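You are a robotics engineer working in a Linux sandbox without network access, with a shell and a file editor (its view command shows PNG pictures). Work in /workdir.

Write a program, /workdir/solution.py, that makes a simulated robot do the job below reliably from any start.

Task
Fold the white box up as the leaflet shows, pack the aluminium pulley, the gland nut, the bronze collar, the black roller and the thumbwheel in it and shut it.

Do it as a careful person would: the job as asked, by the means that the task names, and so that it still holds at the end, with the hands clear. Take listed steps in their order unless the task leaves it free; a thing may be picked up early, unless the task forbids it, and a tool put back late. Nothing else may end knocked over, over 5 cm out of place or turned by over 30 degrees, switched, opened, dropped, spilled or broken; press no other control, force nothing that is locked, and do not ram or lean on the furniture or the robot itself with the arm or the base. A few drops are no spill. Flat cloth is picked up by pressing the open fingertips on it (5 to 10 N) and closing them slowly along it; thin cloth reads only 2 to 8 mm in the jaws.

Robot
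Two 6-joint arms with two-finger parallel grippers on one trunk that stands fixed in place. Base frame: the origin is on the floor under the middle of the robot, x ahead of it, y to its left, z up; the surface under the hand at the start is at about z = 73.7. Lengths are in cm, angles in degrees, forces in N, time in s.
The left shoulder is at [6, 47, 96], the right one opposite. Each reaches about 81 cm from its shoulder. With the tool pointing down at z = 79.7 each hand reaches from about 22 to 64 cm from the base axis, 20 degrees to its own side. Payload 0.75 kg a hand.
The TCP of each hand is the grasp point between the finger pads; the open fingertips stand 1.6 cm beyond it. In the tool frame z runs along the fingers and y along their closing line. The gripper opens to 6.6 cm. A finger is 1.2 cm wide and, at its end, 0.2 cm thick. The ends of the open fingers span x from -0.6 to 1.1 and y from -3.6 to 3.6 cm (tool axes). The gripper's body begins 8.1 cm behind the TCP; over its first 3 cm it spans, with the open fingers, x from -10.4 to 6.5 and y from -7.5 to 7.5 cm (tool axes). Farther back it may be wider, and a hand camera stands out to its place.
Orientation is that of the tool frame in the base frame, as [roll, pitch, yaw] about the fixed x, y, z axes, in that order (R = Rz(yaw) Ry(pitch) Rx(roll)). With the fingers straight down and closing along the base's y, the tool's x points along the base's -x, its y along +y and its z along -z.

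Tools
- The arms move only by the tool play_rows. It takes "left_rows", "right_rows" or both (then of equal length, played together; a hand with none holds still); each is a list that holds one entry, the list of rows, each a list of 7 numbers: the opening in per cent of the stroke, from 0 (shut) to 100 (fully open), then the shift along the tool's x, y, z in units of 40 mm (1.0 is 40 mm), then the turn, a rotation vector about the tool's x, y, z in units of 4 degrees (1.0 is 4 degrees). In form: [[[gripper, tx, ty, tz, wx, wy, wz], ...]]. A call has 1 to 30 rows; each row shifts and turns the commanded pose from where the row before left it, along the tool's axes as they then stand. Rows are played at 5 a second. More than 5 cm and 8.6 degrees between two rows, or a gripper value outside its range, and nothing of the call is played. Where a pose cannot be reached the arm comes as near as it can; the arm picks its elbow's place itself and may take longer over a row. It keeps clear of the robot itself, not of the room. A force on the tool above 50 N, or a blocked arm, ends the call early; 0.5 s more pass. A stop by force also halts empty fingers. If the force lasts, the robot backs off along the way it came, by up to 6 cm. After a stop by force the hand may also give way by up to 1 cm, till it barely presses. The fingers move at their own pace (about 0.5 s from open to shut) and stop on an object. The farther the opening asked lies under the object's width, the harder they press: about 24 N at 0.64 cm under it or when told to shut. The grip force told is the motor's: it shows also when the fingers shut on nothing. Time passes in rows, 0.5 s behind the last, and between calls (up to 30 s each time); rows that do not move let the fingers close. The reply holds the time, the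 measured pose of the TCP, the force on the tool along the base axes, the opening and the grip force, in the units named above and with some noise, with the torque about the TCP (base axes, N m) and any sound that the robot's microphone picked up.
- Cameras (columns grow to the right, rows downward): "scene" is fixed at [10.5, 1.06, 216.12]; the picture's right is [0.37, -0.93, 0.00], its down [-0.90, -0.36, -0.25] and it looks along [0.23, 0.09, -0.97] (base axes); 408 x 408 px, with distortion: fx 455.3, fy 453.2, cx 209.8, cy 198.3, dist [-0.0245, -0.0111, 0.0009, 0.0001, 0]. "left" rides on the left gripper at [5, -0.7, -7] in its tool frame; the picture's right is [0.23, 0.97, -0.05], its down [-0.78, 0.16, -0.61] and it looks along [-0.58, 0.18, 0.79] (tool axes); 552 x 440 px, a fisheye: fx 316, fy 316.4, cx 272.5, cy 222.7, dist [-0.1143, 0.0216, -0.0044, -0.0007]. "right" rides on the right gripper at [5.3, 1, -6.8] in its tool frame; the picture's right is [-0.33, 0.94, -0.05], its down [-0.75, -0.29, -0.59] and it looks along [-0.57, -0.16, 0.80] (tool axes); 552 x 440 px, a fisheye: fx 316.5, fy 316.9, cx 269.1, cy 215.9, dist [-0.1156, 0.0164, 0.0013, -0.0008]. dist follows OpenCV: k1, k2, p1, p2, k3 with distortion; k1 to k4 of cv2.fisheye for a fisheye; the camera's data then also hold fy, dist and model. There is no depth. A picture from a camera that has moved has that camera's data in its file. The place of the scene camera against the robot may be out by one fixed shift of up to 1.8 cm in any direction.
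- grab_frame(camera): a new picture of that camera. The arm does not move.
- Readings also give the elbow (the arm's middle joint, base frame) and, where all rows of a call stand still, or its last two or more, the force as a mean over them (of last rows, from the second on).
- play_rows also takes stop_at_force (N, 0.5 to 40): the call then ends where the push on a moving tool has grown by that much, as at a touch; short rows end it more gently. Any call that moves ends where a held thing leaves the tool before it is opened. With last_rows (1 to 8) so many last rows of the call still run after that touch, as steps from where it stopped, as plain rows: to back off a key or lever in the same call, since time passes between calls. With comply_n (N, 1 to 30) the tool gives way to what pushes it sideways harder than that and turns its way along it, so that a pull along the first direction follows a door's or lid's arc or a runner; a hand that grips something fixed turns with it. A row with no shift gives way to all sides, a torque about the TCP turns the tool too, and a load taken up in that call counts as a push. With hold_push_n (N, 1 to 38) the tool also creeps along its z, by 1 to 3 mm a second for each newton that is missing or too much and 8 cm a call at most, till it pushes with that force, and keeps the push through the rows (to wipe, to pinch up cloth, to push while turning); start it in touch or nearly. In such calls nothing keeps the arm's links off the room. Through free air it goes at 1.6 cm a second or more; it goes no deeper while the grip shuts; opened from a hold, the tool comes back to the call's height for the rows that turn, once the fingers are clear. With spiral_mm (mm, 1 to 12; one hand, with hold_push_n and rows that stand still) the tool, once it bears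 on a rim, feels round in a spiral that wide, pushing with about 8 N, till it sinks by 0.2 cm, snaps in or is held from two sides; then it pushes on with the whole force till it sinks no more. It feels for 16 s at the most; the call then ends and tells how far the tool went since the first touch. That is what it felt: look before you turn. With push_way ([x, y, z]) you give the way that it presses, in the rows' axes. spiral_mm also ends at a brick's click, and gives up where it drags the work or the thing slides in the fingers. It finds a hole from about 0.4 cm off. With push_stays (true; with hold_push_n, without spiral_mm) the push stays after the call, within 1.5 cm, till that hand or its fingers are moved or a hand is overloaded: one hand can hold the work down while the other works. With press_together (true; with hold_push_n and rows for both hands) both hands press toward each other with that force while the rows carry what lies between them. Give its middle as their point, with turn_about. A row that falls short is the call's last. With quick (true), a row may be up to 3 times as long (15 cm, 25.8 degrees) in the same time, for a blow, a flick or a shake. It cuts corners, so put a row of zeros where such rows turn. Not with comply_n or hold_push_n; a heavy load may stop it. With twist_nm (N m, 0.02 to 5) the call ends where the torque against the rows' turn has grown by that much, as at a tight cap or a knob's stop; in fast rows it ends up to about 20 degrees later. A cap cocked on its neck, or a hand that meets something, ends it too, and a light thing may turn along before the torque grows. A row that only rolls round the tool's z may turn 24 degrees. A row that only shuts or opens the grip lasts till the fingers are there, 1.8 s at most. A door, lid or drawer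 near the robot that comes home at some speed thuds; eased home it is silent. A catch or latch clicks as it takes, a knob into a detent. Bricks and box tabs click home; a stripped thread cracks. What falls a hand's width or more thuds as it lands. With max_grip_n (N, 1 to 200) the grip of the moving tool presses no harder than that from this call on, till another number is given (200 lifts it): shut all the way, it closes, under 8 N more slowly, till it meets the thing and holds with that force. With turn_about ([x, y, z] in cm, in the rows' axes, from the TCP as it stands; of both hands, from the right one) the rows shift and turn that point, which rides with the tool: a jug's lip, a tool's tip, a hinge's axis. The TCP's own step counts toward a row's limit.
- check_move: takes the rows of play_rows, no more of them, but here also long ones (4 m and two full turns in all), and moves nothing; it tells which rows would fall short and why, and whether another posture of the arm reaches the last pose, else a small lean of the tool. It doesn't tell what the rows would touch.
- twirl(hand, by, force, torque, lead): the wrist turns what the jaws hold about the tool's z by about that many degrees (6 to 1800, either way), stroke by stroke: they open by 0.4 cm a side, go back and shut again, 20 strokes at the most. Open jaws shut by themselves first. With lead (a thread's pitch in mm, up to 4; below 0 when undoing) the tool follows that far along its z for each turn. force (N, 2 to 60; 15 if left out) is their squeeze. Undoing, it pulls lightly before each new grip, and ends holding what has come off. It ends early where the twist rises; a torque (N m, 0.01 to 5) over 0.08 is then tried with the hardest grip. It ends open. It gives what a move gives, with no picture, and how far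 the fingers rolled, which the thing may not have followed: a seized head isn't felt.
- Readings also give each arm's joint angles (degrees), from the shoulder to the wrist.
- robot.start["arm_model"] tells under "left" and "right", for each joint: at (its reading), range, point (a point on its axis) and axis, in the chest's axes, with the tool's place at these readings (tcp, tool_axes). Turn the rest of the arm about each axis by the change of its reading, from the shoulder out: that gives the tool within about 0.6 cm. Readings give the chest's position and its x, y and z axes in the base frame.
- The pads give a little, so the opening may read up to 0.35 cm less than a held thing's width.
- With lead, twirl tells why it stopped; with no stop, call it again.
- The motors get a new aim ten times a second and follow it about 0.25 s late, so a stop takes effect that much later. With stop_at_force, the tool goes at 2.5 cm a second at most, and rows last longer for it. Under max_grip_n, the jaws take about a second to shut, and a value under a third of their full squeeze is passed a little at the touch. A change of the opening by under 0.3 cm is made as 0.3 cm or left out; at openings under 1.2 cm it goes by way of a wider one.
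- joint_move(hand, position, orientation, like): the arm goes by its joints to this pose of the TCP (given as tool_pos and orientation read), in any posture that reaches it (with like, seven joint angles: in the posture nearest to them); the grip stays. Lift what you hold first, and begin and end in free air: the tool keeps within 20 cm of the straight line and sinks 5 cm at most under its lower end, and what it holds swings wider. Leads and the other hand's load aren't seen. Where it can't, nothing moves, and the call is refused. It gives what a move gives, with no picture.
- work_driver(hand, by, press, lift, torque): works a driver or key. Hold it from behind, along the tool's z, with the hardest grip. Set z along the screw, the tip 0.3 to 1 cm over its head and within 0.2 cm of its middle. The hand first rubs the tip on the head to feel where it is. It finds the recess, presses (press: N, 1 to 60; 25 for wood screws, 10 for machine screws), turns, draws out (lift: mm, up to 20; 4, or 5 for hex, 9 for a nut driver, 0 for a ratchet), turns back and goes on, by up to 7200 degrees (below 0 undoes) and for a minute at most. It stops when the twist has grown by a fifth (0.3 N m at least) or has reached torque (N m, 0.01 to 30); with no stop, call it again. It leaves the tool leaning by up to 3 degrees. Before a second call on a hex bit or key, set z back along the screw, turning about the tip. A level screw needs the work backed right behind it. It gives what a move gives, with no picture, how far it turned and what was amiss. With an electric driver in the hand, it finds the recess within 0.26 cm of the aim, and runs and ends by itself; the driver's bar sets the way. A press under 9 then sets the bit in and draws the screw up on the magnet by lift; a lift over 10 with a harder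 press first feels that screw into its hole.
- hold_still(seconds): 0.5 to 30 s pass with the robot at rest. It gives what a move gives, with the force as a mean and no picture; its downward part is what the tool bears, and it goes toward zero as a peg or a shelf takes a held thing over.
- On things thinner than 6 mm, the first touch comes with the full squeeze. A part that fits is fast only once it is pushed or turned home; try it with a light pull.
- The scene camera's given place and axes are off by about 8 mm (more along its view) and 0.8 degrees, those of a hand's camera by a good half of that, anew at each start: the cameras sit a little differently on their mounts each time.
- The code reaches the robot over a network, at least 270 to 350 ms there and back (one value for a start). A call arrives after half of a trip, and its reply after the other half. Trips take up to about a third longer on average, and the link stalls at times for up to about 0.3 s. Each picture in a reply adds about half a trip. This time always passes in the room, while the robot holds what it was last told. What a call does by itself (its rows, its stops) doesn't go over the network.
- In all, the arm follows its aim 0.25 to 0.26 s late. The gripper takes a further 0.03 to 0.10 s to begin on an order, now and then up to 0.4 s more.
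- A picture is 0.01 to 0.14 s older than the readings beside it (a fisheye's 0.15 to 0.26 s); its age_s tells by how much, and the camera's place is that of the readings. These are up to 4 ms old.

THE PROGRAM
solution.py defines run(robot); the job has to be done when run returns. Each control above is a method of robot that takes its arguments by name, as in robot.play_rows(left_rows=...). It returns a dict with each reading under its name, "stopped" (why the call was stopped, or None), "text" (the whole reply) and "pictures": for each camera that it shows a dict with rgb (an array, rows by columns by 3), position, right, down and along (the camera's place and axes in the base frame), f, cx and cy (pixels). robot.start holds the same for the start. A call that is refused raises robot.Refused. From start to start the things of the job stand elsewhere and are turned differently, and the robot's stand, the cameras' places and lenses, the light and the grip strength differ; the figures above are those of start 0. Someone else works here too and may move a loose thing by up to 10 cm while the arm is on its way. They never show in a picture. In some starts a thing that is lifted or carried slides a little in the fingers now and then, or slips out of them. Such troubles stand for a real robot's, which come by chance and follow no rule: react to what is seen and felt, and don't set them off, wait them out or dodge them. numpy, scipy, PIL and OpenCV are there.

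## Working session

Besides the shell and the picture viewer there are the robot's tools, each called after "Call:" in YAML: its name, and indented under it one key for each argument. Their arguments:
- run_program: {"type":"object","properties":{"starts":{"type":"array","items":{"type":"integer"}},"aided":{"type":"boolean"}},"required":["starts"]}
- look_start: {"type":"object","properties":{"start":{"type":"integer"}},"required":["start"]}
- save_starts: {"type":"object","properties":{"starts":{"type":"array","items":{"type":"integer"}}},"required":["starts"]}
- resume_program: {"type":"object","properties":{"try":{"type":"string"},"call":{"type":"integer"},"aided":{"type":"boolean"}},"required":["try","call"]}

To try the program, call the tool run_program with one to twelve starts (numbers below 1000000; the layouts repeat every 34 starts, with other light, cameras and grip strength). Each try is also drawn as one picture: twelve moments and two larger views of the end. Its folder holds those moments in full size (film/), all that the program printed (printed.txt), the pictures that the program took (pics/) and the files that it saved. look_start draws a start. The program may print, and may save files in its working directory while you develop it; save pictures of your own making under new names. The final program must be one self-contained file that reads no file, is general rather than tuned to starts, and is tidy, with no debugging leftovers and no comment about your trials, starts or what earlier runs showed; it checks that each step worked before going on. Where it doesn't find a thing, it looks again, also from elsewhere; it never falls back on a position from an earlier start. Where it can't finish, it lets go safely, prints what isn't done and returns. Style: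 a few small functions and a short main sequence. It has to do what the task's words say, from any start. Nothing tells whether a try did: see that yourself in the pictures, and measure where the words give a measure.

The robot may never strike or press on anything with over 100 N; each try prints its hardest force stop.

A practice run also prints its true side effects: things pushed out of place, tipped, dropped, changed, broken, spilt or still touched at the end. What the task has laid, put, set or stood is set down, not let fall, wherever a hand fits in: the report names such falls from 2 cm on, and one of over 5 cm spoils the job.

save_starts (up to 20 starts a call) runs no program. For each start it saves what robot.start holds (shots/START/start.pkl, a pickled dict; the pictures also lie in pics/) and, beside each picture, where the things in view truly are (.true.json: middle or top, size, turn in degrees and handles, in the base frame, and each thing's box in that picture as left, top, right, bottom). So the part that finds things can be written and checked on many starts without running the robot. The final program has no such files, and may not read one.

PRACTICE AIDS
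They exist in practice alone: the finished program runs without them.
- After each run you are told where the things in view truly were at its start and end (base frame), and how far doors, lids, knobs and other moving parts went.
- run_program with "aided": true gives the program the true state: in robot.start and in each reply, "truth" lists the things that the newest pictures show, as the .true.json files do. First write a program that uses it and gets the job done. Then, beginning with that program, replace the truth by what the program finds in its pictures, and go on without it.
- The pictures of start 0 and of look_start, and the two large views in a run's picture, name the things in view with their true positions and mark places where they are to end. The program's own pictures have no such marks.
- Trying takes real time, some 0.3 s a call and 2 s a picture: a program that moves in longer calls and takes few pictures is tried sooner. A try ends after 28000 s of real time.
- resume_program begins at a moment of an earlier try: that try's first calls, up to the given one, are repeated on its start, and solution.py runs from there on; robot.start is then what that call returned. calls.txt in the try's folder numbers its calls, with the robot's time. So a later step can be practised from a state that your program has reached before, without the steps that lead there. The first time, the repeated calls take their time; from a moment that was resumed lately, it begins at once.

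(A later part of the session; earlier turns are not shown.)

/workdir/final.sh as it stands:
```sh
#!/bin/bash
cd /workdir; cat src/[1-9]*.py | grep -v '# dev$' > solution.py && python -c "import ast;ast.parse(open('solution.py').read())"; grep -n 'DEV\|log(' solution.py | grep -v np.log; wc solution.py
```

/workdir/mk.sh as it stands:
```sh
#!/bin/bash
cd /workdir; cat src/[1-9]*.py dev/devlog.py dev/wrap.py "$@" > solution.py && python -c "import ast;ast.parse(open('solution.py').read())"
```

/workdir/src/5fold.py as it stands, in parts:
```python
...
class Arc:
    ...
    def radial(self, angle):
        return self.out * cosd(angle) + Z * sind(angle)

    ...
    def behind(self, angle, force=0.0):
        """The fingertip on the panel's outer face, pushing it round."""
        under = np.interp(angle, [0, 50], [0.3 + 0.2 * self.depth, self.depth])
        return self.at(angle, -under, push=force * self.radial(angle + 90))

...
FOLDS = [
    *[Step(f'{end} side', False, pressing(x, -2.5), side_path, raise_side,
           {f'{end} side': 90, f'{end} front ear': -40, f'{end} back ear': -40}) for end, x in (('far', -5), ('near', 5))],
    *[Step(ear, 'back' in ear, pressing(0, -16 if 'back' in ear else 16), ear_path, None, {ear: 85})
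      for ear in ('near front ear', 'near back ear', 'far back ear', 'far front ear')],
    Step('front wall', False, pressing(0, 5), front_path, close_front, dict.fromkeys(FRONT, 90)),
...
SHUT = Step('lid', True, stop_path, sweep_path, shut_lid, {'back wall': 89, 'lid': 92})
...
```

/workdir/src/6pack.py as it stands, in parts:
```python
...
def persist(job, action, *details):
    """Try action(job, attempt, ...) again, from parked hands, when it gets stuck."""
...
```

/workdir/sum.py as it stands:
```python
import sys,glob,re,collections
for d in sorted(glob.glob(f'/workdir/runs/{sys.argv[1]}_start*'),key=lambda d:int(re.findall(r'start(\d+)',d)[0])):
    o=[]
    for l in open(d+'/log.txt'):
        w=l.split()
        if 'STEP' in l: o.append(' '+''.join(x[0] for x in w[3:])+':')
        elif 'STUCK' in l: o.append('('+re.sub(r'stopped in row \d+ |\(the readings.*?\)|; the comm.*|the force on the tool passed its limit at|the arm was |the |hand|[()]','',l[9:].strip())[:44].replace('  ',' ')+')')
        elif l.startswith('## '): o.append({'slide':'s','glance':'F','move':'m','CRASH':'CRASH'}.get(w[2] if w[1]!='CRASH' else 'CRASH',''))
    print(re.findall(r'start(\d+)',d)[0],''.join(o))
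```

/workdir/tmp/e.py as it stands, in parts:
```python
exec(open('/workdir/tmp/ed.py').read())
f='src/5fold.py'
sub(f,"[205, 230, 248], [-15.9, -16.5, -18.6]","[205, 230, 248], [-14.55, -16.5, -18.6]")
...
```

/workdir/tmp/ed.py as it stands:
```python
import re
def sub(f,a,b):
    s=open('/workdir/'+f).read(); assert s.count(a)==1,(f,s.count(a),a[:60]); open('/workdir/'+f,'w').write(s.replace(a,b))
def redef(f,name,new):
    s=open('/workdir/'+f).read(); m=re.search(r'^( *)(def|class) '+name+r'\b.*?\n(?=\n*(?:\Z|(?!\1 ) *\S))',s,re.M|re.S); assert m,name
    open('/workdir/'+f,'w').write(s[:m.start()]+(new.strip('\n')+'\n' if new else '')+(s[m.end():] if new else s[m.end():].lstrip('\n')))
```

View /workdir/tmp/v.png

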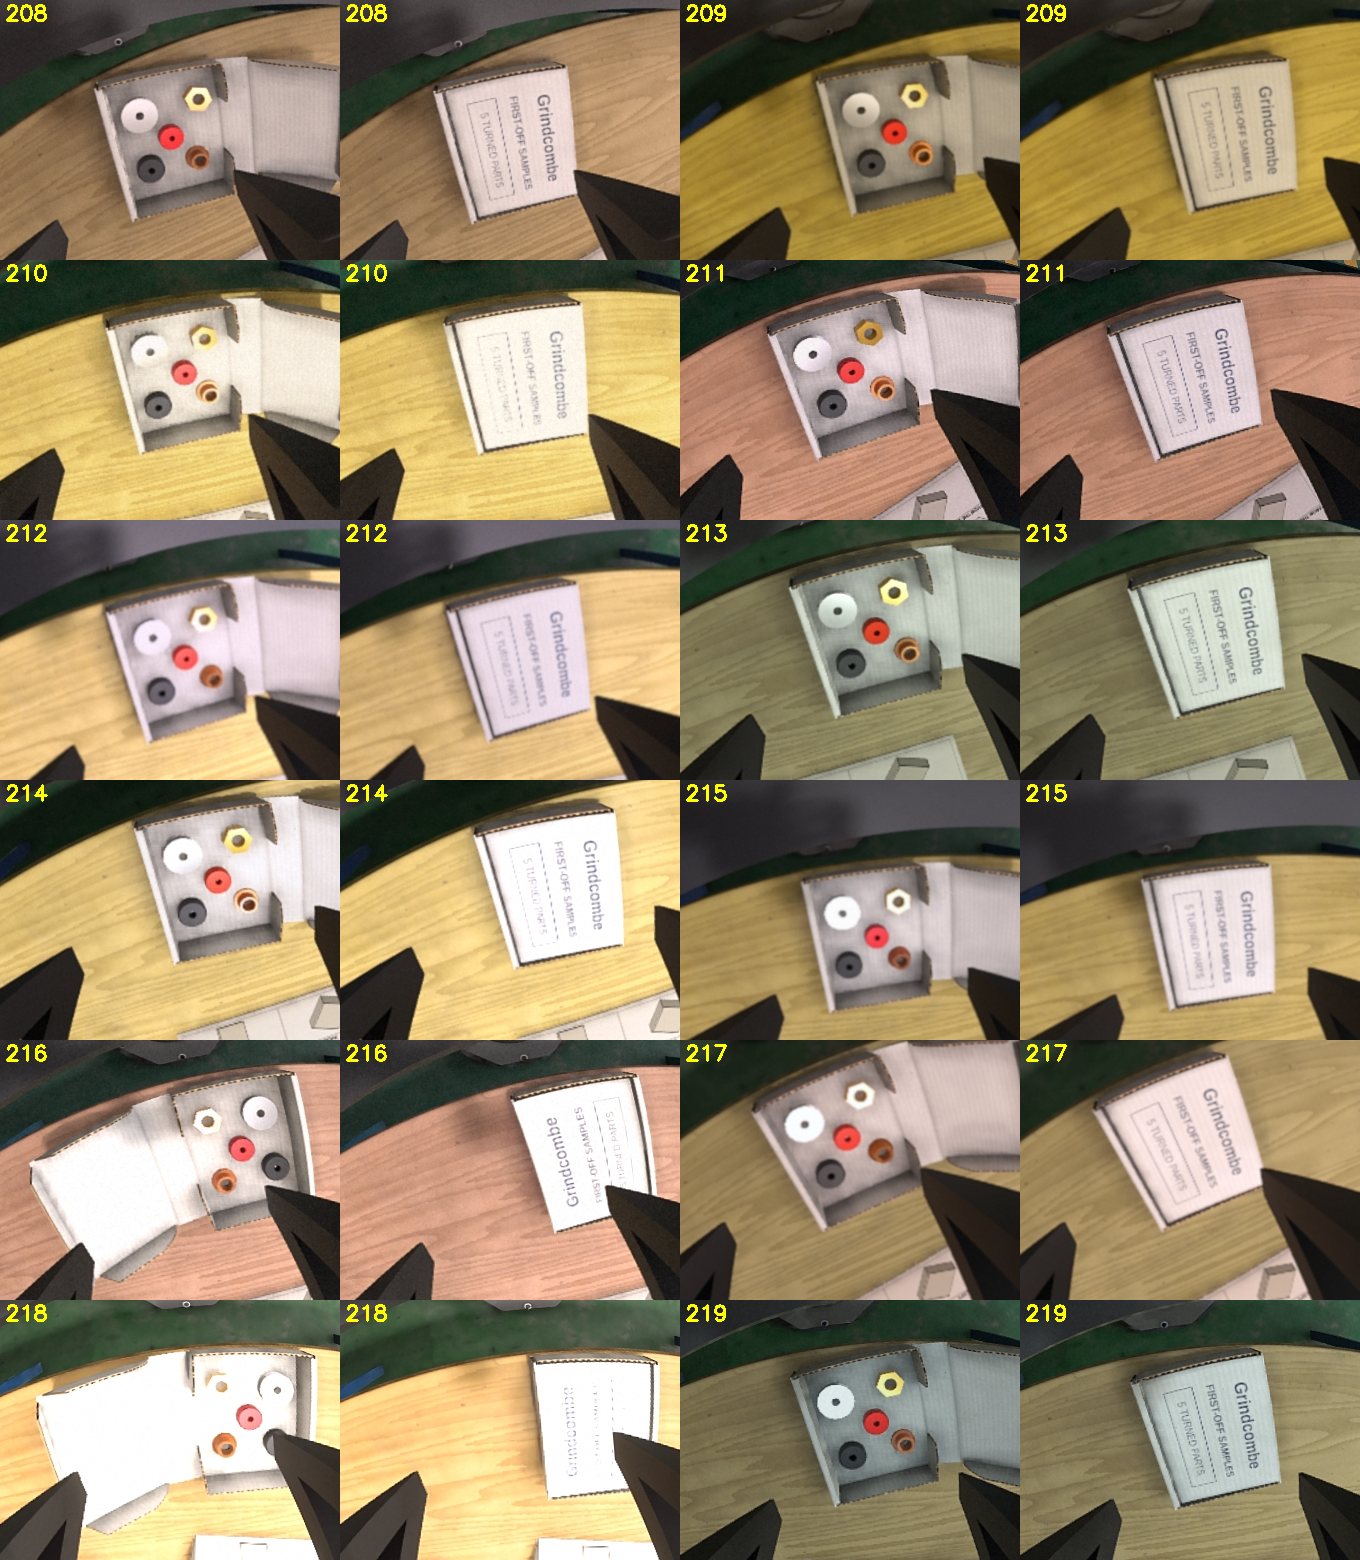

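View /workdir/tmp/v3.png

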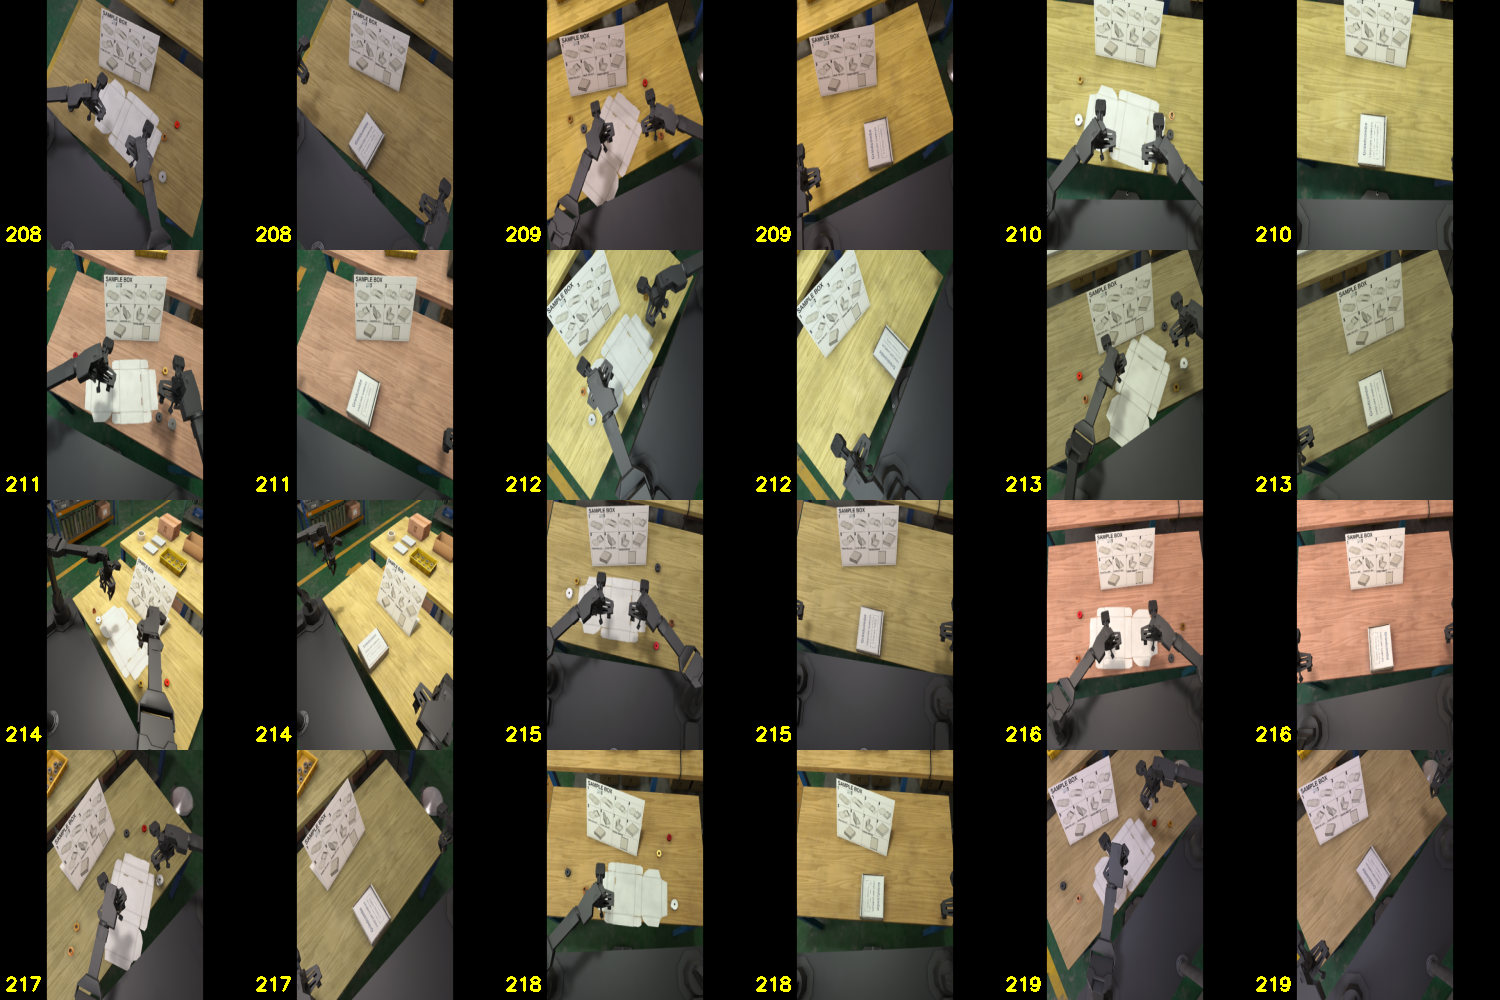

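```bash
cd /workdir && cp -r src bak/src_117 && ./final.sh && cp solution.py bak/solution_117.py; awk '/STEP far side/,/STEP near side/' runs/117_start215/log.txt | cut -c1-170 | tail -95
```

```text
 1600 10227 77324 solution.py
## 127 part nut[55 38] cpu0.1 
## 127 move gland nut left [55 38 74] [62 44 74] tilt 18
## 146 slide [39.5 -1.8 -12.5] room 2.2
   grip room [2. 2. 2. 2. 2. 2.] ['right', 'left']
## 174 look p27 box[39.6 -1.9 -12.5] Rs=0 cpu0.2 
177 l[-5.1 -2.8 10.8] e[-0.10 0.15 0.53] F[-8 9 2] w6.6  
181 l[-5.2 -3.0 0.4] e[-0.17 -0.04 -0.05] F[-3 6 27] w3.3  
## 184 glance p28 box[39.6 -1.9 -12.5] Rs=0 cpu0.1 
188 r[12.8 -2.3 12.2] e[0.30 0.24 1.25] F[3 1 4] w6.6  
190 r[12.4 -2.7 0.9] e[-0.17 -0.08 0.08] F[-14 -9 8] w6.6  
192 r[12.0 -2.5 1.0] e[-0.11 0.12 0.08] F[22 7 -7] w6.6  
193 r[11.9 -2.5 1.2] e[-0.12 0.14 0.27] F[15 -6 -2] w6.6  
198 r[12.9 -2.6 3.5] e[-0.06 -0.05 0.21] F[-14 -9 5] w6.6  
199 r[11.7 -2.4 1.6] e[0.24 0.16 0.34] F[16 9 -6] w6.6  
201 r[9.7 -1.7 4.2] e[-0.47 1.02 0.68] F[15 9 -5] w6.6  
203 r[8.1 -2.4 4.9] e[-0.17 0.26 0.09] F[12 8 -5] w6.6  
205 r[5.9 -2.4 4.9] e[-0.08 0.16 0.02] F[13 8 -6] w6.6  
207 r[4.1 -2.5 3.9] e[0.09 0.10 0.14] F[6 4 -1] w6.6  
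209 r[3.3 -2.6 2.4] e[0.11 -0.06 0.10] F[3 1 4] w6.6  
215 r[8.2 -2.4 11.5] e[-0.18 0.20 0.05] F[-2 -0 -5] w6.6  
   STUCK the far side has not come up
216 r[8.2 -6.4 19.8] e[0.20 0.35 -0.18] F[12 8 -1] w6.6  
218 r[-2.0 -43.3 30.3] e[0.37 0.24 0.24] F[6 2 3] w6.6  
220 l[-6.2 1.3 8.8] e[0.11 -0.28 -0.28] F[8 -9 -5] w3.3  
222 l[-20.9 42.2 30.3] e[0.35 -0.19 0.23] F[6 -1 4] w3.3  
## 236 look p30 box[39.0 -0.8 -13.3] Rs=22 cpu3.0 
241 l[-5.1 -2.8 10.8] e[-0.08 0.12 0.53] F[-7 9 3] w6.6  
245 l[-5.1 -2.9 0.4] e[-0.13 -0.03 -0.06] F[-6 7 28] w3.3  
## 249 glance p31 box[38.9 -0.8 -13.3] Rs=22 cpu0.1 
252 r[12.7 -2.2 12.2] e[0.20 0.34 1.24] F[3 2 4] w6.6  
254 r[12.7 -2.8 0.9] e[0.05 -0.24 0.07] F[-9 -6 8] w6.6  
256 r[11.3 -2.2 1.0] e[-0.64 0.58 0.07] F[20 5 -4] w6.6  
258 r[11.2 -2.1 1.3] e[-0.72 0.63 0.37] F[23 2 -2] w6.6  
   STUCK the box slips under the hand that holds it
259 l[-4.5 -2.7 0.4] e[0.55 -0.02 -0.08] F[-10 0 24] w3.3 r[11.3 -6.2 9.8] e[0.25 0.14 -0.27] F[12 7 -4] w6.6  
262 r[-0.5 -44.2 30.3] e[0.34 0.24 0.22] F[6 2 4] w6.6  
263 l[-5.4 1.6 8.8] e[0.28 -0.24 -0.27] F[8 -8 -5] w3.3  
266 l[-20.6 41.0 30.3] e[0.35 -0.18 0.23] F[6 -1 3] w3.3  
## 279 look p33 box[40.2 0.7 -14.8] Rs=30 cpu2.7 
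## 279 slide [39.0 -1.5 -12.0] room 2.2
   grip room [2. 2. 2. 2. 2. 2.] ['right', 'left']
284 r[0.1 -16.2 10.1] e[0.07 -0.14 0.40] F[-5 -5 2] w6.6  
286 l[-0.1 30.3 10.1] e[-0.07 0.27 0.40] F[-10 4 1] w6.6  
289 l[-0.3 29.6 1.1] e[-0.27 0.08 0.05] F[2 5 -7] w6.6 r[-0.3 -15.5 0.9] e[-0.28 0.24 -0.21] F[-2 -5 -8] w6.6  
291 l[-2.1 25.6 1.4] e[-0.42 -1.41 0.31] F[11 -3 -5] w6.6 r[-0.0 -17.1 1.4] e[-0.02 0.94 0.34] F[6 7 -6] w6.6  
294 l[-2.1 27.7 9.7] e[-0.04 0.09 -0.03] F[-0 0 -6] w6.6 r[0.2 -18.4 9.9] e[-0.04 0.12 0.17] F[-2 -3 -6] w6.6  
## 310 look p35 box[39.8 -0.2 -13.7] Rs=30 cpu0.2 
## 310 slide [39.1 -1.6 -12.0] room 2.2
   grip room [2. 2. 2. 2. 2. 2.] ['right', 'left']
312 r[0.0 -16.4 9.9] e[-0.04 -0.28 0.23] F[-7 -8 0] w6.6  
314 l[-0.2 30.3 10.0] e[-0.10 0.27 0.36] F[-10 3 0] w6.6  
317 l[-0.3 27.9 1.2] e[-0.68 -1.53 0.07] F[-1 -0 -6] w6.6 r[-0.3 -14.8 1.5] e[-0.09 0.83 0.39] F[-1 -2 -4] w6.6  
319 l[-1.4 26.5 1.2] e[-0.52 -1.50 0.15] F[10 -5 -6] w6.6 r[-0.4 -16.1 1.6] e[-0.15 1.12 0.52] F[6 9 -5] w6.6  
322 l[-1.2 28.7 9.6] e[0.03 0.09 -0.08] F[-3 1 -5] w6.6 r[-0.1 -17.2 9.7] e[-0.04 0.41 0.01] F[-1 -1 -5] w6.6  
## 338 look p37 box[40.0 0.7 -14.2] Rs=30 cpu0.2 
## 338 slide [38.8 -1.4 -11.7] room 2.2
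   grip room [2. 2. 2. 2. 2. 2.] ['right', 'left']
340 r[0.1 -16.4 10.0] e[0.00 -0.30 0.33] F[-7 -8 1] w6.6  
342 l[-0.2 30.3 10.1] e[-0.10 0.28 0.40] F[-9 3 1] w6.6 r[0.3 -16.2 10.0] e[0.23 -0.13 0.34] F[-2 -3 2] w6.6  
345 l[-0.4 27.8 1.0] e[-0.81 -1.60 -0.10] F[-1 1 -6] w6.6 r[-0.3 -14.9 1.5] e[-0.13 0.76 0.40] F[0 -2 -6] w6.6  
347 l[-2.0 25.8 1.3] e[-0.48 -1.36 0.21] F[10 -3 -6] w6.6 r[-0.3 -17.0 1.6] e[-0.13 1.03 0.54] F[7 8 -6] w6.6  
350 l[-1.8 27.8 9.8] e[0.13 0.03 0.08] F[-1 0 -6] w6.6 r[0.0 -18.2 9.7] e[-0.02 0.23 0.02] F[-1 -0 -6] w6.6  
## 365 look p39 box[39.8 0.8 -14.3] Rs=30 cpu0.2 
## 365 slide [38.7 -1.3 -11.6] room 2.2
   grip room [2. 2. 2. 2. 2. 2.] ['right', 'left']
368 r[0.1 -16.3 10.0] e[0.04 -0.22 0.36] F[-5 -6 1] w6.6  
370 l[-0.2 30.3 10.1] e[-0.15 0.28 0.44] F[-10 3 0] w6.6 r[0.2 -16.2 10.1] e[0.15 -0.10 0.41] F[-4 -5 2] w6.6  
373 l[-0.2 29.4 1.0] e[-0.24 -0.14 -0.04] F[0 6 -6] w6.6 r[-0.1 -15.7 0.8] e[-0.07 -0.06 -0.24] F[-3 -7 -7] w6.6  
375 l[-1.7 27.3 1.3] e[0.25 -0.02 0.17] F[11 3 -5] w6.6 r[0.2 -17.8 1.1] e[0.09 0.16 -0.02] F[6 4 -6] w6.6  
378 l[-1.8 27.7 9.8] e[0.15 -0.00 0.13] F[-2 1 -5] w6.6 r[0.5 -18.1 9.8] e[0.30 0.23 0.13] F[-0 -2 -5] w6.6  
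## 393 look p41 box[38.7 -1.4 -12.0] Rs=30 cpu0.2 
395 l[-5.1 -2.7 10.8] e[-0.07 0.18 0.55] F[-8 10 2] w6.6  
399 l[-5.3 -2.9 0.4] e[-0.33 0.05 -0.07] F[-3 6 30] w3.3  
400  
## 404 glance p42 box[38.7 -1.4 -12.0] Rs=30 cpu0.1 
407 r[12.7 -2.2 12.1] e[0.14 0.34 1.13] F[-0 1 2] w6.6  
410 r[12.7 -2.5 0.9] e[0.15 0.10 0.10] F[-13 -8 8] w6.6  
411 r[9.6 -1.3 0.9] e[-2.13 1.79 0.01] F[8 0 -2] w6.6  
413 l[-5.2 -2.8 0.3] e[-0.11 -0.00 -0.10] F[-10 1 31] w3.3 r[7.4 -0.2 1.0] e[-4.05 3.30 0.04] F[12 4 -2] w6.6  
418 l[-5.6 -3.1 0.4] e[-0.36 -0.21 -0.05] F[1 -2 31] w3.3 r[13.0 -2.5 3.5] e[0.03 0.07 0.20] F[-15 -8 4] w6.6  
419 r[11.8 -2.6 1.5] e[0.24 -0.09 0.18] F[14 9 -6] w6.6  
421 r[10.3 -2.1 4.2] e[0.05 0.52 0.65] F[15 8 -7] w6.6  
423 r[8.8 -2.6 5.0] e[0.41 -0.15 0.15] F[15 7 -6] w6.6  
425 r[6.4 -2.5 5.2] e[0.37 -0.01 0.31] F[14 6 -3] w6.6  
427 r[3.8 -2.4 4.0] e[-0.11 0.26 0.29] F[8 3 4] w6.6  
429 r[4.0 -2.2 3.4] e[0.87 0.20 1.11] F[6 0 13] w6.6  
430 r[3.8 -2.2 3.1] e[0.76 0.21 0.86] F[5 -1 14] w6.6  
432 r[3.7 -2.2 2.9] e[0.63 0.22 0.64] F[13 5 15] w6.6  
433 r[3.6 -2.2 2.7] e[0.48 0.27 0.44] F[13 7 13] w6.6  
434 r[3.3 -2.3 2.3] e[0.23 0.24 0.01] F[17 10 11] w6.6  
440 r[8.4 -2.6 11.6] e[-0.01 0.01 0.09] F[-2 -1 -6] w6.6  
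443 r[-1.4 -43.3 30.3] e[0.39 0.22 0.26] F[6 1 4] w6.6  
447 l[-5.3 -3.0 10.4] e[0.08 -0.18 -0.00] F[-0 0 -6] w3.3  
## 461 look p44 box[38.7 -2.1 -15.0] Rs=90 cpu0.2 
### 461 STEP near side
```

```bash
cd /workdir && awk '/STEP far side/,/STEP near side/' runs/117_start214/log.txt | cut -c1-130 | tail -62 | head -46; awk '/STEP front wall/,/STUCK/' runs/117_start214/log.txt | cut -c1-130 | head -24;  awk '/STEP front wall/,/STEP back/' runs/117_start214/log.txt | grep '##'
```

```text
## 194 slide [39.5 -1.7 -12.2] room 2.2
   grip room [2. 2. 2. 2. 2. 2.] ['right', 'left']
196 r[-0.1 -16.3 10.0] e[-0.08 -0.17 0.36] F[-8 -6 2] w6.6  
198 l[-0.0 30.4 10.1] e[-0.01 0.29 0.39] F[-8 3 1] w6.6  
201 l[0.1 29.6 1.1] e[0.11 -0.00 -0.00] F[3 5 -6] w6.6 r[-0.3 -15.4 1.0] e[-0.32 0.29 -0.04] F[2 -2 -7] w6.6  
203 l[1.1 27.7 1.1] e[-0.02 -0.10 0.00] F[-7 9 2] w6.6 r[-3.2 -17.0 1.2] e[0.09 0.15 0.09] F[8 2 -6] w6.6  
206 l[1.3 28.3 9.7] e[0.12 0.02 0.04] F[-1 -1 -6] w6.6 r[-3.0 -17.6 9.8] e[0.26 0.01 0.10] F[0 -1 -6] w6.6  
## 220 look p30 box[39.6 -1.9 -12.2] Rs=0 cpu0.2 
223 l[-5.1 -2.8 10.9] e[-0.07 0.15 0.55] F[-7 8 3] w6.6  
226 l[-4.9 -2.7 0.4] e[0.11 0.12 -0.04] F[0 3 26] w3.3  
## 230 glance p31 box[39.6 -2.0 -12.2] Rs=0 cpu0.1 
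233 r[12.9 -2.3 12.2] e[0.33 0.26 1.23] F[3 2 4] w6.6  
236 r[12.7 -2.7 0.8] e[0.04 -0.10 -0.05] F[-14 -8 8] w6.6  
237 r[11.9 -2.4 0.8] e[-0.13 0.22 0.01] F[22 6 -6] w6.6  
238 l[-4.7 -2.7 0.4] e[0.35 0.02 -0.01] F[-12 4 26] w3.3  
243 r[13.0 -2.6 3.3] e[-0.02 -0.03 0.10] F[-14 -8 4] w6.6  
244 r[11.5 -2.6 1.1] e[-0.06 0.03 -0.01] F[14 8 -6] w6.6  
246 r[9.4 -1.6 4.0] e[-0.70 1.13 0.62] F[14 8 -6] w6.6  
248 r[8.1 -2.3 4.8] e[-0.14 0.28 0.09] F[10 7 -6] w6.6  
250 r[6.0 -2.5 4.9] e[0.05 0.12 0.12] F[12 9 -6] w6.6  
252 r[3.9 -2.6 3.6] e[-0.08 -0.01 -0.01] F[8 4 -1] w6.6  
254 r[3.3 -2.5 2.3] e[0.17 0.04 0.16] F[2 1 3] w6.6  
259 r[8.2 -2.6 11.3] e[-0.24 0.09 -0.02] F[-1 -0 -6] w6.6  
   STUCK the far side has not come up
260 r[8.2 -6.5 19.6] e[0.29 0.27 -0.26] F[12 7 -1] w6.6  
262 r[-2.5 -43.3 31.2] e[0.33 0.17 0.22] F[7 2 4] w6.6  
264 l[-6.2 1.5 8.8] e[0.00 -0.28 -0.32] F[7 -8 -5] w3.3  
266 l[-21.1 42.3 31.2] e[0.33 -0.22 0.18] F[6 -1 3] w3.3  
## 280 look p33 box[39.5 -1.8 -12.2] Rs=18 cpu2.3 
285 l[-5.0 -2.8 10.8] e[-0.02 0.13 0.53] F[-6 9 2] w6.6  
288 l[-4.9 -2.8 0.4] e[0.07 0.03 -0.04] F[4 -2 26] w3.3  
## 292 glance p34 box[39.5 -1.7 -12.6] Rs=18 cpu0.1 
295 r[12.8 -2.3 12.1] e[0.29 0.22 1.13] F[-1 0 4] w6.6  
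298 r[12.7 -2.6 0.8] e[0.07 -0.06 -0.06] F[-10 -7 8] w6.6  
299 r[10.8 -2.1 0.8] e[-1.17 0.80 0.07] F[11 1 -2] w6.6  
301 l[-4.7 -3.0 0.4] e[0.31 -0.01 -0.02] F[-7 -3 25] w3.4 r[7.7 -0.5 0.9] e[-3.78 3.00 0.15] F[9 2 -1] w6.6  
   STUCK the box slips under the hand that holds it
302 l[-4.4 -2.8 0.4] e[0.84 0.09 -0.01] F[-9 -1 23] w3.4 r[7.7 -4.3 9.4] e[0.06 0.39 -0.36] F[12 8 -4] w6.6  
304 r[-1.8 -43.6 31.2] e[0.37 0.16 0.20] F[7 1 4] w6.6  
306 l[-5.5 1.6 8.8] e[0.26 -0.17 -0.29] F[8 -7 -6] w3.3  
308 l[-21.0 41.8 31.2] e[0.33 -0.27 0.19] F[6 -2 4] w3.3  
## 323 look p36 box[39.6 -1.8 -13.5] Rs=36 cpu2.4 
327 l[-5.0 -2.8 10.9] e[-0.00 0.13 0.58] F[-7 8 2] w6.6  
331 l[-4.9 -2.7 0.4] e[0.17 0.11 -0.03] F[0 3 27] w3.3  
333  
## 336 glance p37 box[39.6 -1.8 -13.7] Rs=36 cpu0.1 
### 733 STEP front wall
736 l[-0.0 4.8 10.7] e[-0.03 0.19 0.46] F[-7 6 0] w6.6  
739 l[-0.1 4.7 0.4] e[-0.07 0.13 -0.02] F[-3 6 30] w3.3  
741  
## 744 glance p61 box[36.1 -0.4 -3.5] F=0 T=0 I=0 cpu0.1 
747 r[0.1 -16.0 11.0] e[0.12 0.20 -0.12] F[8 7 -3] w6.6  
749 r[-0.1 -16.4 1.1] e[-0.08 -0.20 0.10] F[-7 -6 13] w6.6  
751 r[-0.3 -15.6 1.1] e[-0.30 0.20 0.02] F[-7 -16 7] w6.6  
752  
757 l[-0.1 4.5 0.4] e[-0.04 -0.06 0.01] F[-2 3 33] w3.3 r[0.2 -16.3 4.2] e[0.19 0.11 0.03] F[2 1 4] w6.6  
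758 r[0.1 -14.8 2.3] e[0.08 0.09 0.20] F[-6 -4 4] w6.6  
760 r[0.1 -13.3 5.3] e[0.10 0.34 0.43] F[-2 -1 -7] w6.6  
762 r[-0.0 -11.6 7.0] e[-0.04 0.06 0.09] F[-0 -2 -7] w6.6  
763 r[-0.0 -9.5 8.3] e[-0.05 0.01 0.03] F[-0 -2 -8] w6.6  
764 r[-0.0 -7.2 9.4] e[-0.03 0.03 0.08] F[-7 -7 2] w6.6  
766 r[0.0 -5.5 9.5] e[0.03 -0.04 0.03] F[-7 -7 1] w6.6  
771 r[0.0 -14.5 13.7] e[0.01 -0.01 0.03] F[-1 -0 -6] w6.6  
774 r[0.3 -17.0 1.1] e[0.20 -1.40 -0.21] F[-15 -22 17] w3.7  
778 r[-0.4 -9.1 5.3] e[-0.41 0.55 0.12] F[-6 -6 3] w3.6  
779 r[-0.4 -8.9 5.3] e[-0.37 0.46 0.04] F[-6 -7 3] w3.6  
780 r[-0.6 -8.7 4.6] e[-0.61 0.22 -0.37] F[-7 -6 4] w3.6  
782 r[-0.5 -8.8 3.9] e[-0.53 -0.22 -0.69] F[-5 -5 5] w3.6  
783 r[-0.2 -9.1 3.1] e[-0.22 -0.73 -0.79] F[-6 -8 3] w3.6  
784 r[-0.1 -9.1 1.7] e[-0.20 -1.30 -1.12] F[-7 -8 3] w3.6  
### 733 STEP front wall
## 744 glance p61 box[36.1 -0.4 -3.5] F=0 T=0 I=0 cpu0.1 
## 812 look p63 box[36.0 -0.2 -3.3] F=-0 T=4 I=0 cpu2.7 
## 826 glance p64 box[36.0 -0.0 -3.3] F=-0 T=4 I=0 cpu0.1 
## 926 look p66 box[36.0 -0.4 -3.3] F=90 T=90 I=90 cpu0.2 
### 926 STEP back wall
```

```bash
cd /workdir && for r in 063 064 066 067 101 113 117; do grep -H 'STUCK' runs/${r}_*/log.txt 2>/dev/null; done | sed 's/runs\///; s/\/log.txt: *STUCK//' | cut -c1-75 | sort | uniq -c | awk '{$1=$1};1' | head -70; python tmp/r7.py 117:214 'far side'; grep -n '' runs/117_start214/calls.txt | awk '$0 ~ / 2(19|20|21|22)\.[0-9]/' | head; grep -n '' runs/117_start215/calls.txt | awk '$0 ~ / 17[2-6]\.[0-9]/' | head; cat tmp/r7.py; cat dev/y11.py
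```

```text
1 063_start125 stopped in row 6 (left hand): the force on the tool passed its
1 063_start127 the near side has not come up
1 063_start127 the tabs of the inner wall have not clicked home
1 063_start130 the left arm finds no way to [20.3 27.8 83.6]
1 063_start130 the left arm finds no way to [20.4 27.8 83.6]
3 063_start130 the left arm finds no way to [20.5 27.8 83.6]
1 063_start131 stopped in row 7 (left hand): the arm was blocked; the command
1 063_start131 the tabs of the inner wall have not clicked home
1 063_start133 the right hand holds nothing
2 064_start136 the tabs of the inner wall have not clicked home
1 064_start137 the tabs of the inner wall have not clicked home
1 064_start139 the tabs of the inner wall have not clicked home
2 064_start144 the tabs of the inner wall have not clicked home
1 064_start145 stopped in row 4 (left hand): the force on the tool passed its
1 064_start145 the tabs of the inner wall have not clicked home
1 064_start159 the near side has not come up
2 064_start164 the tabs of the inner wall have not clicked home
1 066_start146 the bronze collar is not to be seen
1 066_start149 the tabs of the inner wall have not clicked home
1 066_start151 the far side has not come up
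1 066_start151 the near side has not come up
1 066_start157 the tabs of the inner wall have not clicked home
7 101_start179 the inner wall does not go over the ears
1 101_start179 the near side has not come up
1 101_start181 the front wall has not come up
6 101_start181 the inner wall does not go over the ears
7 101_start183 the inner wall does not go over the ears
2 101_start188 stopped in row 1 (left hand): the force on the tool passed its
1 101_start188 the left hand cannot reach [39.9 -5.9 86.3]
1 101_start188 the left hand cannot reach [41. -4.7 86.5]
1 101_start188 the left hand cannot reach [42.4 -3.7 84.2]
2 101_start188 the lid does not stay shut
18 113_start193 the left hand holds nothing
1 113_start195 the near side has not come up
4 113_start200 the black roller does not come down in its place
7 113_start200 the lid does not stay shut
3 113_start201 the far side has not come up
7 113_start201 the front wall has not come up
1 117_start210 the thumbwheel does not show in the box
1 117_start214 the box slips under the hand that holds it
1 117_start214 the far side has not come up
1 117_start214 the front wall has not come up
1 117_start215 the box slips under the hand that holds it
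1 117_start215 the far side has not come up
117_start214 120.0 77
125:125 220.3 s joint_move
126:126 222.7 s joint_move
98:98 174.4 s joint_move
99:99 176.9 s joint_move
# r7.py RUN:START STEPNAME : the call at which a step begins
import sys,glob
r,s=sys.argv[1].split(':'); d=f'/workdir/runs/{r}_start{s}'
t=[float(l.split()[1]) for l in open(d+'/log.txt') if 'STEP '+sys.argv[2] in l][0]
print(d[14:],t,[l.split()[0] for l in open(d+'/calls.txt') if l[0].isdigit() and float(l.split()[1])<=t+0.6][-1])
def experiment(job):
    persist(job, fold, *(FOLDS + [SHUT])[6:])
```

```bash
cd /workdir/tmp && cat > e1.py <<'EOF'
from ed import *
sub('src/5fold.py','''        """The fingertip on the panel's outer face, pushing it round."""''','''        """The fingertip on the panel's outer face, pushing it round; also inward while it is low, so as not to slip off."""''')
sub('src/5fold.py',"push=force * self.radial(angle + 90))","push=force * self.radial(max(angle, 70 - self.lean) + 90))")
EOF
python e1.py && cd .. && cat > dev/y15.py <<'EOF'
def experiment(job):
    job.slippery = False
    S = FOLDS + [SHUT]
    for i in range(2):
        if S[i].name not in job.done: persist(job, fold, *S[i:])
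EOF
python mky.py dev/y15.py 'far side' 117:214 117:215; python tmp/r7.py 117:215 'far side'; python tmp/r7.py 113:195 'near side';  python tmp/r7.py 101:179 'near side'
```

```text
117_start215 121.0 74
113_start195 251.0 139
101_start179 228.0 129
```

Call:
resume_program:
  try: "117_start214"
  call: 77
  aided: true

```text
start 214: the program ran to its end; ended at 407 s after 139 calls; force stops 0; side effects: none; picture: runs/118_start214/film.png
truly, at the start (base frame, cm): white box middle [43.3, 2.2, 73.2], turned 0.0 degrees; aluminium pulley middle [31.8, 33.6, 74.0], turned -11.0 degrees; white box inside top [43.3, 2.4, 73.4], turned 0.0 degrees; gland nut middle [35.7, -20.8, 74.0], turned 179.0 degrees; bronze collar middle [32.6, 43.3, 74.1], turned -45.0 degrees; black roller middle [51.7, -25.6, 74.0], turned 5.0 degrees; thumbwheel middle [51.8, -33.1, 73.9], turned -58.0 degrees; white box left lid wing middle [31.8, 23.5, 73.2], turned to 0.0 degrees (shut 90.0, open 0.0); white box lid middle [43.4, 23.1, 73.2], turned to 0.0 degrees (shut 90.0, open 0.0); white box inner wall middle [43.2, -14.2, 73.2], turned to -0.0 degrees (shut 90.0, open 0.0); white box left back ear middle [30.7, 13.0, 73.2], turned to 0.0 degrees (shut 90.0, open 0.0); white box back wall middle [43.4, 12.9, 73.2], turned to -0.0 degrees (shut 90.0, open 0.0); white box wall top middle [43.2, -11.4, 73.2], turned to -0.0 degrees (shut 90.0, open 0.0); white box left front ear middle [30.5, -8.5, 73.2], turned to -0.0 degrees (shut 90.0, open 0.0); white box front wall middle [43.2, -8.5, 73.2], turned to -0.0 degrees (shut 90.0, open 0.0); white box lid flap middle [43.5, 32.9, 73.2], turned to 0.0 degrees (shut 90.0, open 0.0)
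truly, at the end (base frame, cm): white box middle [42.4, 1.7, 73.2], turned 1.0 degrees; aluminium pulley middle [27.9, 56.1, 74.0], turned 83.0 degrees; white box inside top [42.4, 1.8, 73.4], turned 1.0 degrees; gland nut middle [41.6, -36.3, 74.0], turned 76.0 degrees; bronze collar middle [32.6, 43.3, 74.1], turned -45.0 degrees; black roller middle [51.7, -25.6, 74.0], turned 5.0 degrees; thumbwheel middle [51.8, -33.1, 73.9], turned -58.0 degrees; white box lid flap middle [41.7, 32.3, 73.2], turned to -0.0 degrees (shut 90.0, open 0.0); white box left lid wing middle [30.3, 22.6, 73.2], turned to 0.0 degrees (shut 90.0, open 0.0); white box lid middle [41.9, 22.6, 73.2], turned to 0.0 degrees (shut 90.0, open 0.0); white box left back ear middle [30.3, 11.4, 75.8], turned to -38.7 degrees (shut 90.0, open 0.0)
truly, parts that move: white box left lid wing turns from 90 (shut) to 0 (open) degrees: 0 at the start, 0 to 0 on the way, 0 at the end; white box lid turns from 90 (shut) to 0 (open) degrees: 0 at the start, 0 to 1.1 on the way, 0 at the end; white box inner wall turns from 90 (shut) to 0 (open) degrees: -0 at the start, -0 to -0 on the way, -0 at the end; white box left back ear turns from 90 (shut) to 0 (open) degrees: 0 at the start, -72.6 to 0.7 on the way, -38.7 at the end; white box back wall turns from 90 (shut) to 0 (open) degrees: -0 at the start, -0 to -0 on the way, -0 at the end; white box wall top turns from 90 (shut) to 0 (open) degrees: -0 at the start, -0 to -0 on the way, -0 at the end; white box left front ear turns from 90 (shut) to 0 (open) degrees: -0 at the start, -72.7 to 0.1 on the way, -38.7 at the end; white box front wall turns from 90 (shut) to 0 (open) degrees: -0 at the start, -0 to 1 on the way, 0 at the end
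```

```bash
cd /workdir && python sum.py 118; grep -A14 'glance' runs/118_start214/log.txt | cut -c1-150
```

```text
214  fs:mmsF ns:sF(near side has not come up)F
## 204 glance p7 box[39.3 -1.9 -12.0] Rs=0/0 cpu0.1 
207 r[12.8 -2.3 12.1] e[0.26 0.24 1.20] F[0 1 4] w6.6 box=(38.8,-2.0,73.2,-12.2,0) 
209 r[12.8 -2.6 0.8] e[0.20 -0.06 -0.05] F[-11 -5 7] w6.6  
211 r[11.9 -2.5 0.8] e[-0.13 0.13 0.03] F[18 3 -6] w6.6  
212 l[-4.8 -2.7 0.5] e[0.34 0.11 0.00] F[-15 6 29] w3.3  
216 r[13.0 -2.5 3.2] e[-0.00 0.08 0.04] F[-13 -8 4] w6.6 Rs=14 
218 r[11.6 -2.5 1.0] e[0.12 0.08 -0.09] F[15 9 -6] w6.6  
220 r[10.3 -2.4 3.6] e[0.06 0.21 0.17] F[18 6 -8] w6.6 Rs=42 
221 r[8.4 -2.3 5.0] e[0.09 0.25 0.30] F[16 6 -6] w6.6 Rs=70 
223 r[5.8 -2.2 5.1] e[-0.14 0.38 0.32] F[14 5 -2] w6.6 Rs=104 
225 r[3.8 -2.3 4.0] e[-0.08 0.34 0.42] F[5 1 5] w6.6 Rbe=0 Rs=134 
227 r[4.1 -2.1 3.3] e[1.01 0.26 1.12] F[8 4 11] w6.6 Rbe=-9 Rs=140 Rfe=-9 
228 r[4.0 -2.2 3.0] e[0.94 0.24 0.88] F[13 5 12] w6.6 Rbe=-17 Rs=143 Rfe=-17 
229 r[3.9 -2.2 2.8] e[0.79 0.25 0.71] F[7 1 16] w6.6 Rbe=-26 Rs=146 Rfe=-26 
230 r[3.8 -2.2 2.7] e[0.70 0.25 0.57] F[17 7 17] w6.6 Rbe=-36 Rs=149 Rfe=-36 
--
## 295 glance p12 box[43.1 1.8 1.6] Ls=0/0 Lfe=0/0 Lbe=0/1 cpu0.1 
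298 r[-12.5 -2.0 11.8] e[0.03 0.58 0.98] F[0 2 4] w6.6 box=(42.5,1.6,73.2,1.6,0) 
300 r[-12.5 -2.4 0.8] e[0.09 0.15 0.15] F[-5 -7 8] w6.6  
301 r[-12.0 -2.5 0.8] e[0.05 0.01 0.05] F[-12 -1 4] w6.6  
303  
307 r[-12.9 -2.5 3.4] e[0.07 0.05 0.14] F[2 0 3] w6.6 Ls=3 
308 r[-12.0 -2.5 1.2] e[-0.46 -0.01 0.00] F[-8 -10 4] w6.6  
310 r[-8.8 -2.9 4.1] e[1.51 -0.32 0.65] F[-2 -0 -7] w6.6 box=(42.5,1.6,73.2,1.5,0) Ls=4 
312 r[-8.1 -2.6 4.8] e[0.21 -0.07 0.10] F[-6 -10 3] w6.6  
314 r[-6.0 -2.5 5.0] e[0.02 0.06 0.19] F[-8 -9 2] w6.6  
316 r[-3.9 -2.5 3.8] e[0.12 0.02 0.20] F[-8 -10 2] w6.6 box=(42.5,1.6,73.2,1.4,0) 
318 r[-3.1 -2.5 2.4] e[-0.01 0.05 0.24] F[-8 -10 3] w6.6  
323 r[-8.4 -2.5 11.3] e[0.02 0.06 -0.07] F[0 -1 -6] w6.6  
   STUCK the near side has not come up
324 r[-10.1 -5.2 20.2] e[0.39 0.28 -0.19] F[6 10 0] w6.6  
--
## 356 glance p15 box[43.0 1.8 1.6] Ls=2/4 Lfe=4/0 Lbe=11/1 cpu0.1 
359 r[-12.5 -2.0 11.8] e[0.07 0.56 1.02] F[0 2 4] w6.6  
361 r[-12.4 -2.6 0.8] e[0.16 -0.02 0.15] F[-4 -9 9] w6.6 box=(42.4,1.7,73.2,1.5,0) 
363 r[-11.9 -2.6 0.9] e[0.15 -0.07 0.08] F[-13 -6 9] w6.6  
364 box=(42.4,1.7,73.2,1.4,0) 
369 r[-13.0 -2.3 3.4] e[-0.05 0.18 0.15] F[2 1 3] w6.6 box=(42.4,1.7,73.2,1.5,0) Ls=36 
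370 r[-11.4 -2.5 1.3] e[0.10 0.03 0.14] F[-6 -9 3] w6.6  
372 r[-9.3 -2.8 3.7] e[1.01 -0.20 0.24] F[-3 -0 -8] w6.6 Ls=58 
374 r[-8.3 -2.6 4.7] e[-0.03 -0.05 -0.05] F[-9 -12 2] w6.6 Ls=72 
376 r[-6.5 -2.5 4.8] e[-0.50 0.04 -0.01] F[-12 -11 3] w6.6 Ls=98 
378 r[-4.1 -2.5 3.7] e[-0.16 0.02 0.11] F[-12 -13 6] w6.6 Lbe=-1 box=(42.4,1.7,73.2,1.4,0) Ls=136 Lfe=-1 
380 r[-3.8 -1.9 3.0] e[-0.68 0.58 0.84] F[-13 -13 18] w6.6 Lbe=-26 Ls=147 Lfe=-26 
381 r[-3.6 -2.0 2.7] e[-0.49 0.55 0.56] F[-8 -2 17] w6.6 Lbe=-46 Ls=152 Lfe=-46 
382 r[-3.4 -2.0 2.3] e[-0.28 0.50 0.13] F[-9 -3 14] w6.6 Lbe=-73 Ls=159 Lfe=-73 
388 r[-8.5 -2.6 11.3] e[-0.04 -0.06 -0.05] F[0 -1 -5] w6.6 Ls=92 Lfe=-39 
```

Call:
resume_program:
  try: "117_start215"
  call: 74
  aided: true

```text
start 215: the program ran to its end; ended at 357 s after 112 calls; force stops 0; side effects: none; picture: runs/119_start215/film.png
truly, at the start (base frame, cm): white box middle [44.0, 2.5, 73.7], turned 0.0 degrees; aluminium pulley middle [47.5, 42.4, 74.5], turned 138.0 degrees; white box inside top [44.0, 2.7, 73.9], turned 0.0 degrees; gland nut middle [54.0, 37.8, 74.5], turned -105.0 degrees; bronze collar middle [40.6, -35.8, 74.6], turned -86.0 degrees; black roller middle [67.3, -23.8, 74.5], turned -90.0 degrees; thumbwheel middle [28.8, -24.9, 74.4], turned 105.0 degrees; white box left front ear middle [31.3, -8.3, 73.7], turned to -0.0 degrees (shut 90.0, open 0.0); white box wall top middle [44.1, -11.1, 73.7], turned to -0.0 degrees (shut 90.0, open 0.0); white box front wall middle [44.0, -8.2, 73.7], turned to -0.0 degrees (shut 90.0, open 0.0); white box inner wall middle [44.1, -13.9, 73.7], turned to -0.0 degrees (shut 90.0, open 0.0); white box left back ear middle [31.2, 13.1, 73.7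], turned to 0.0 degrees (shut 90.0, open 0.0); white box left side middle [31.2, 2.4, 73.7], turned to 0.0 degrees (shut 90.0, open 0.0); white box back wall middle [43.9, 13.3, 73.7], turned to -0.0 degrees (shut 90.0, open 0.0); white box left lid wing middle [32.2, 23.7, 73.7], turned to 0.0 degrees (shut 90.0, open 0.0); white box lid middle [43.8, 23.5, 73.7], turned to 0.0 degrees (shut 90.0, open 0.0)
truly, at the end (base frame, cm): white box middle [42.5, 1.5, 73.7], turned 3.0 degrees; aluminium pulley middle [47.5, 42.4, 74.5], turned 138.0 degrees; white box inside top [42.5, 1.7, 73.9], turned 3.0 degrees; gland nut middle [61.3, 44.2, 74.5], turned -127.0 degrees; bronze collar middle [40.6, -35.8, 74.6], turned -86.0 degrees; black roller middle [67.3, -23.8, 74.5], turned -90.0 degrees; thumbwheel middle [29.6, -35.9, 74.4], turned 11.0 degrees; white box lid flap middle [41.1, 32.2, 73.7], turned to -0.0 degrees (shut 90.0, open 0.0); white box left lid wing middle [29.9, 22.2, 73.7], turned to 0.0 degrees (shut 90.0, open 0.0); white box lid middle [41.5, 22.5, 73.7], turned to 0.0 degrees (shut 90.0, open 0.0); white box left back ear middle [29.7, 10.9, 76.0], turned to -43.1 degrees (shut 90.0, open 0.0)
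truly, parts that move: white box left front ear turns from 90 (shut) to 0 (open) degrees: -0 at the start, -76.9 to 0.2 on the way, -43.1 at the end; white box wall top turns from 90 (shut) to 0 (open) degrees: -0 at the start, -0 to -0 on the way, -0 at the end; white box front wall turns from 90 (shut) to 0 (open) degrees: -0 at the start, -0 to 1.2 on the way, 0.1 at the end; white box inner wall turns from 90 (shut) to 0 (open) degrees: -0 at the start, -0 to -0 on the way, -0 at the end; white box left back ear turns from 90 (shut) to 0 (open) degrees: 0 at the start, -76.8 to 0.9 on the way, -43.1 at the end; white box left side turns from 90 (shut) to 0 (open) degrees: 0 at the start, 0 to 160.5 on the way, 83.2 at the end; white box back wall turns from 90 (shut) to 0 (open) degrees: -0 at the start, -0.1 to -0 on the way, -0 at the end; white box left lid wing turns from 90 (shut) to 0 (open) degrees: 0 at the start, 0 to 0 on the way, 0 at the end
```

```bash
cd /workdir && python sum.py 119; ./mk.sh
```

```text
215  fs:msF ns:msF
```

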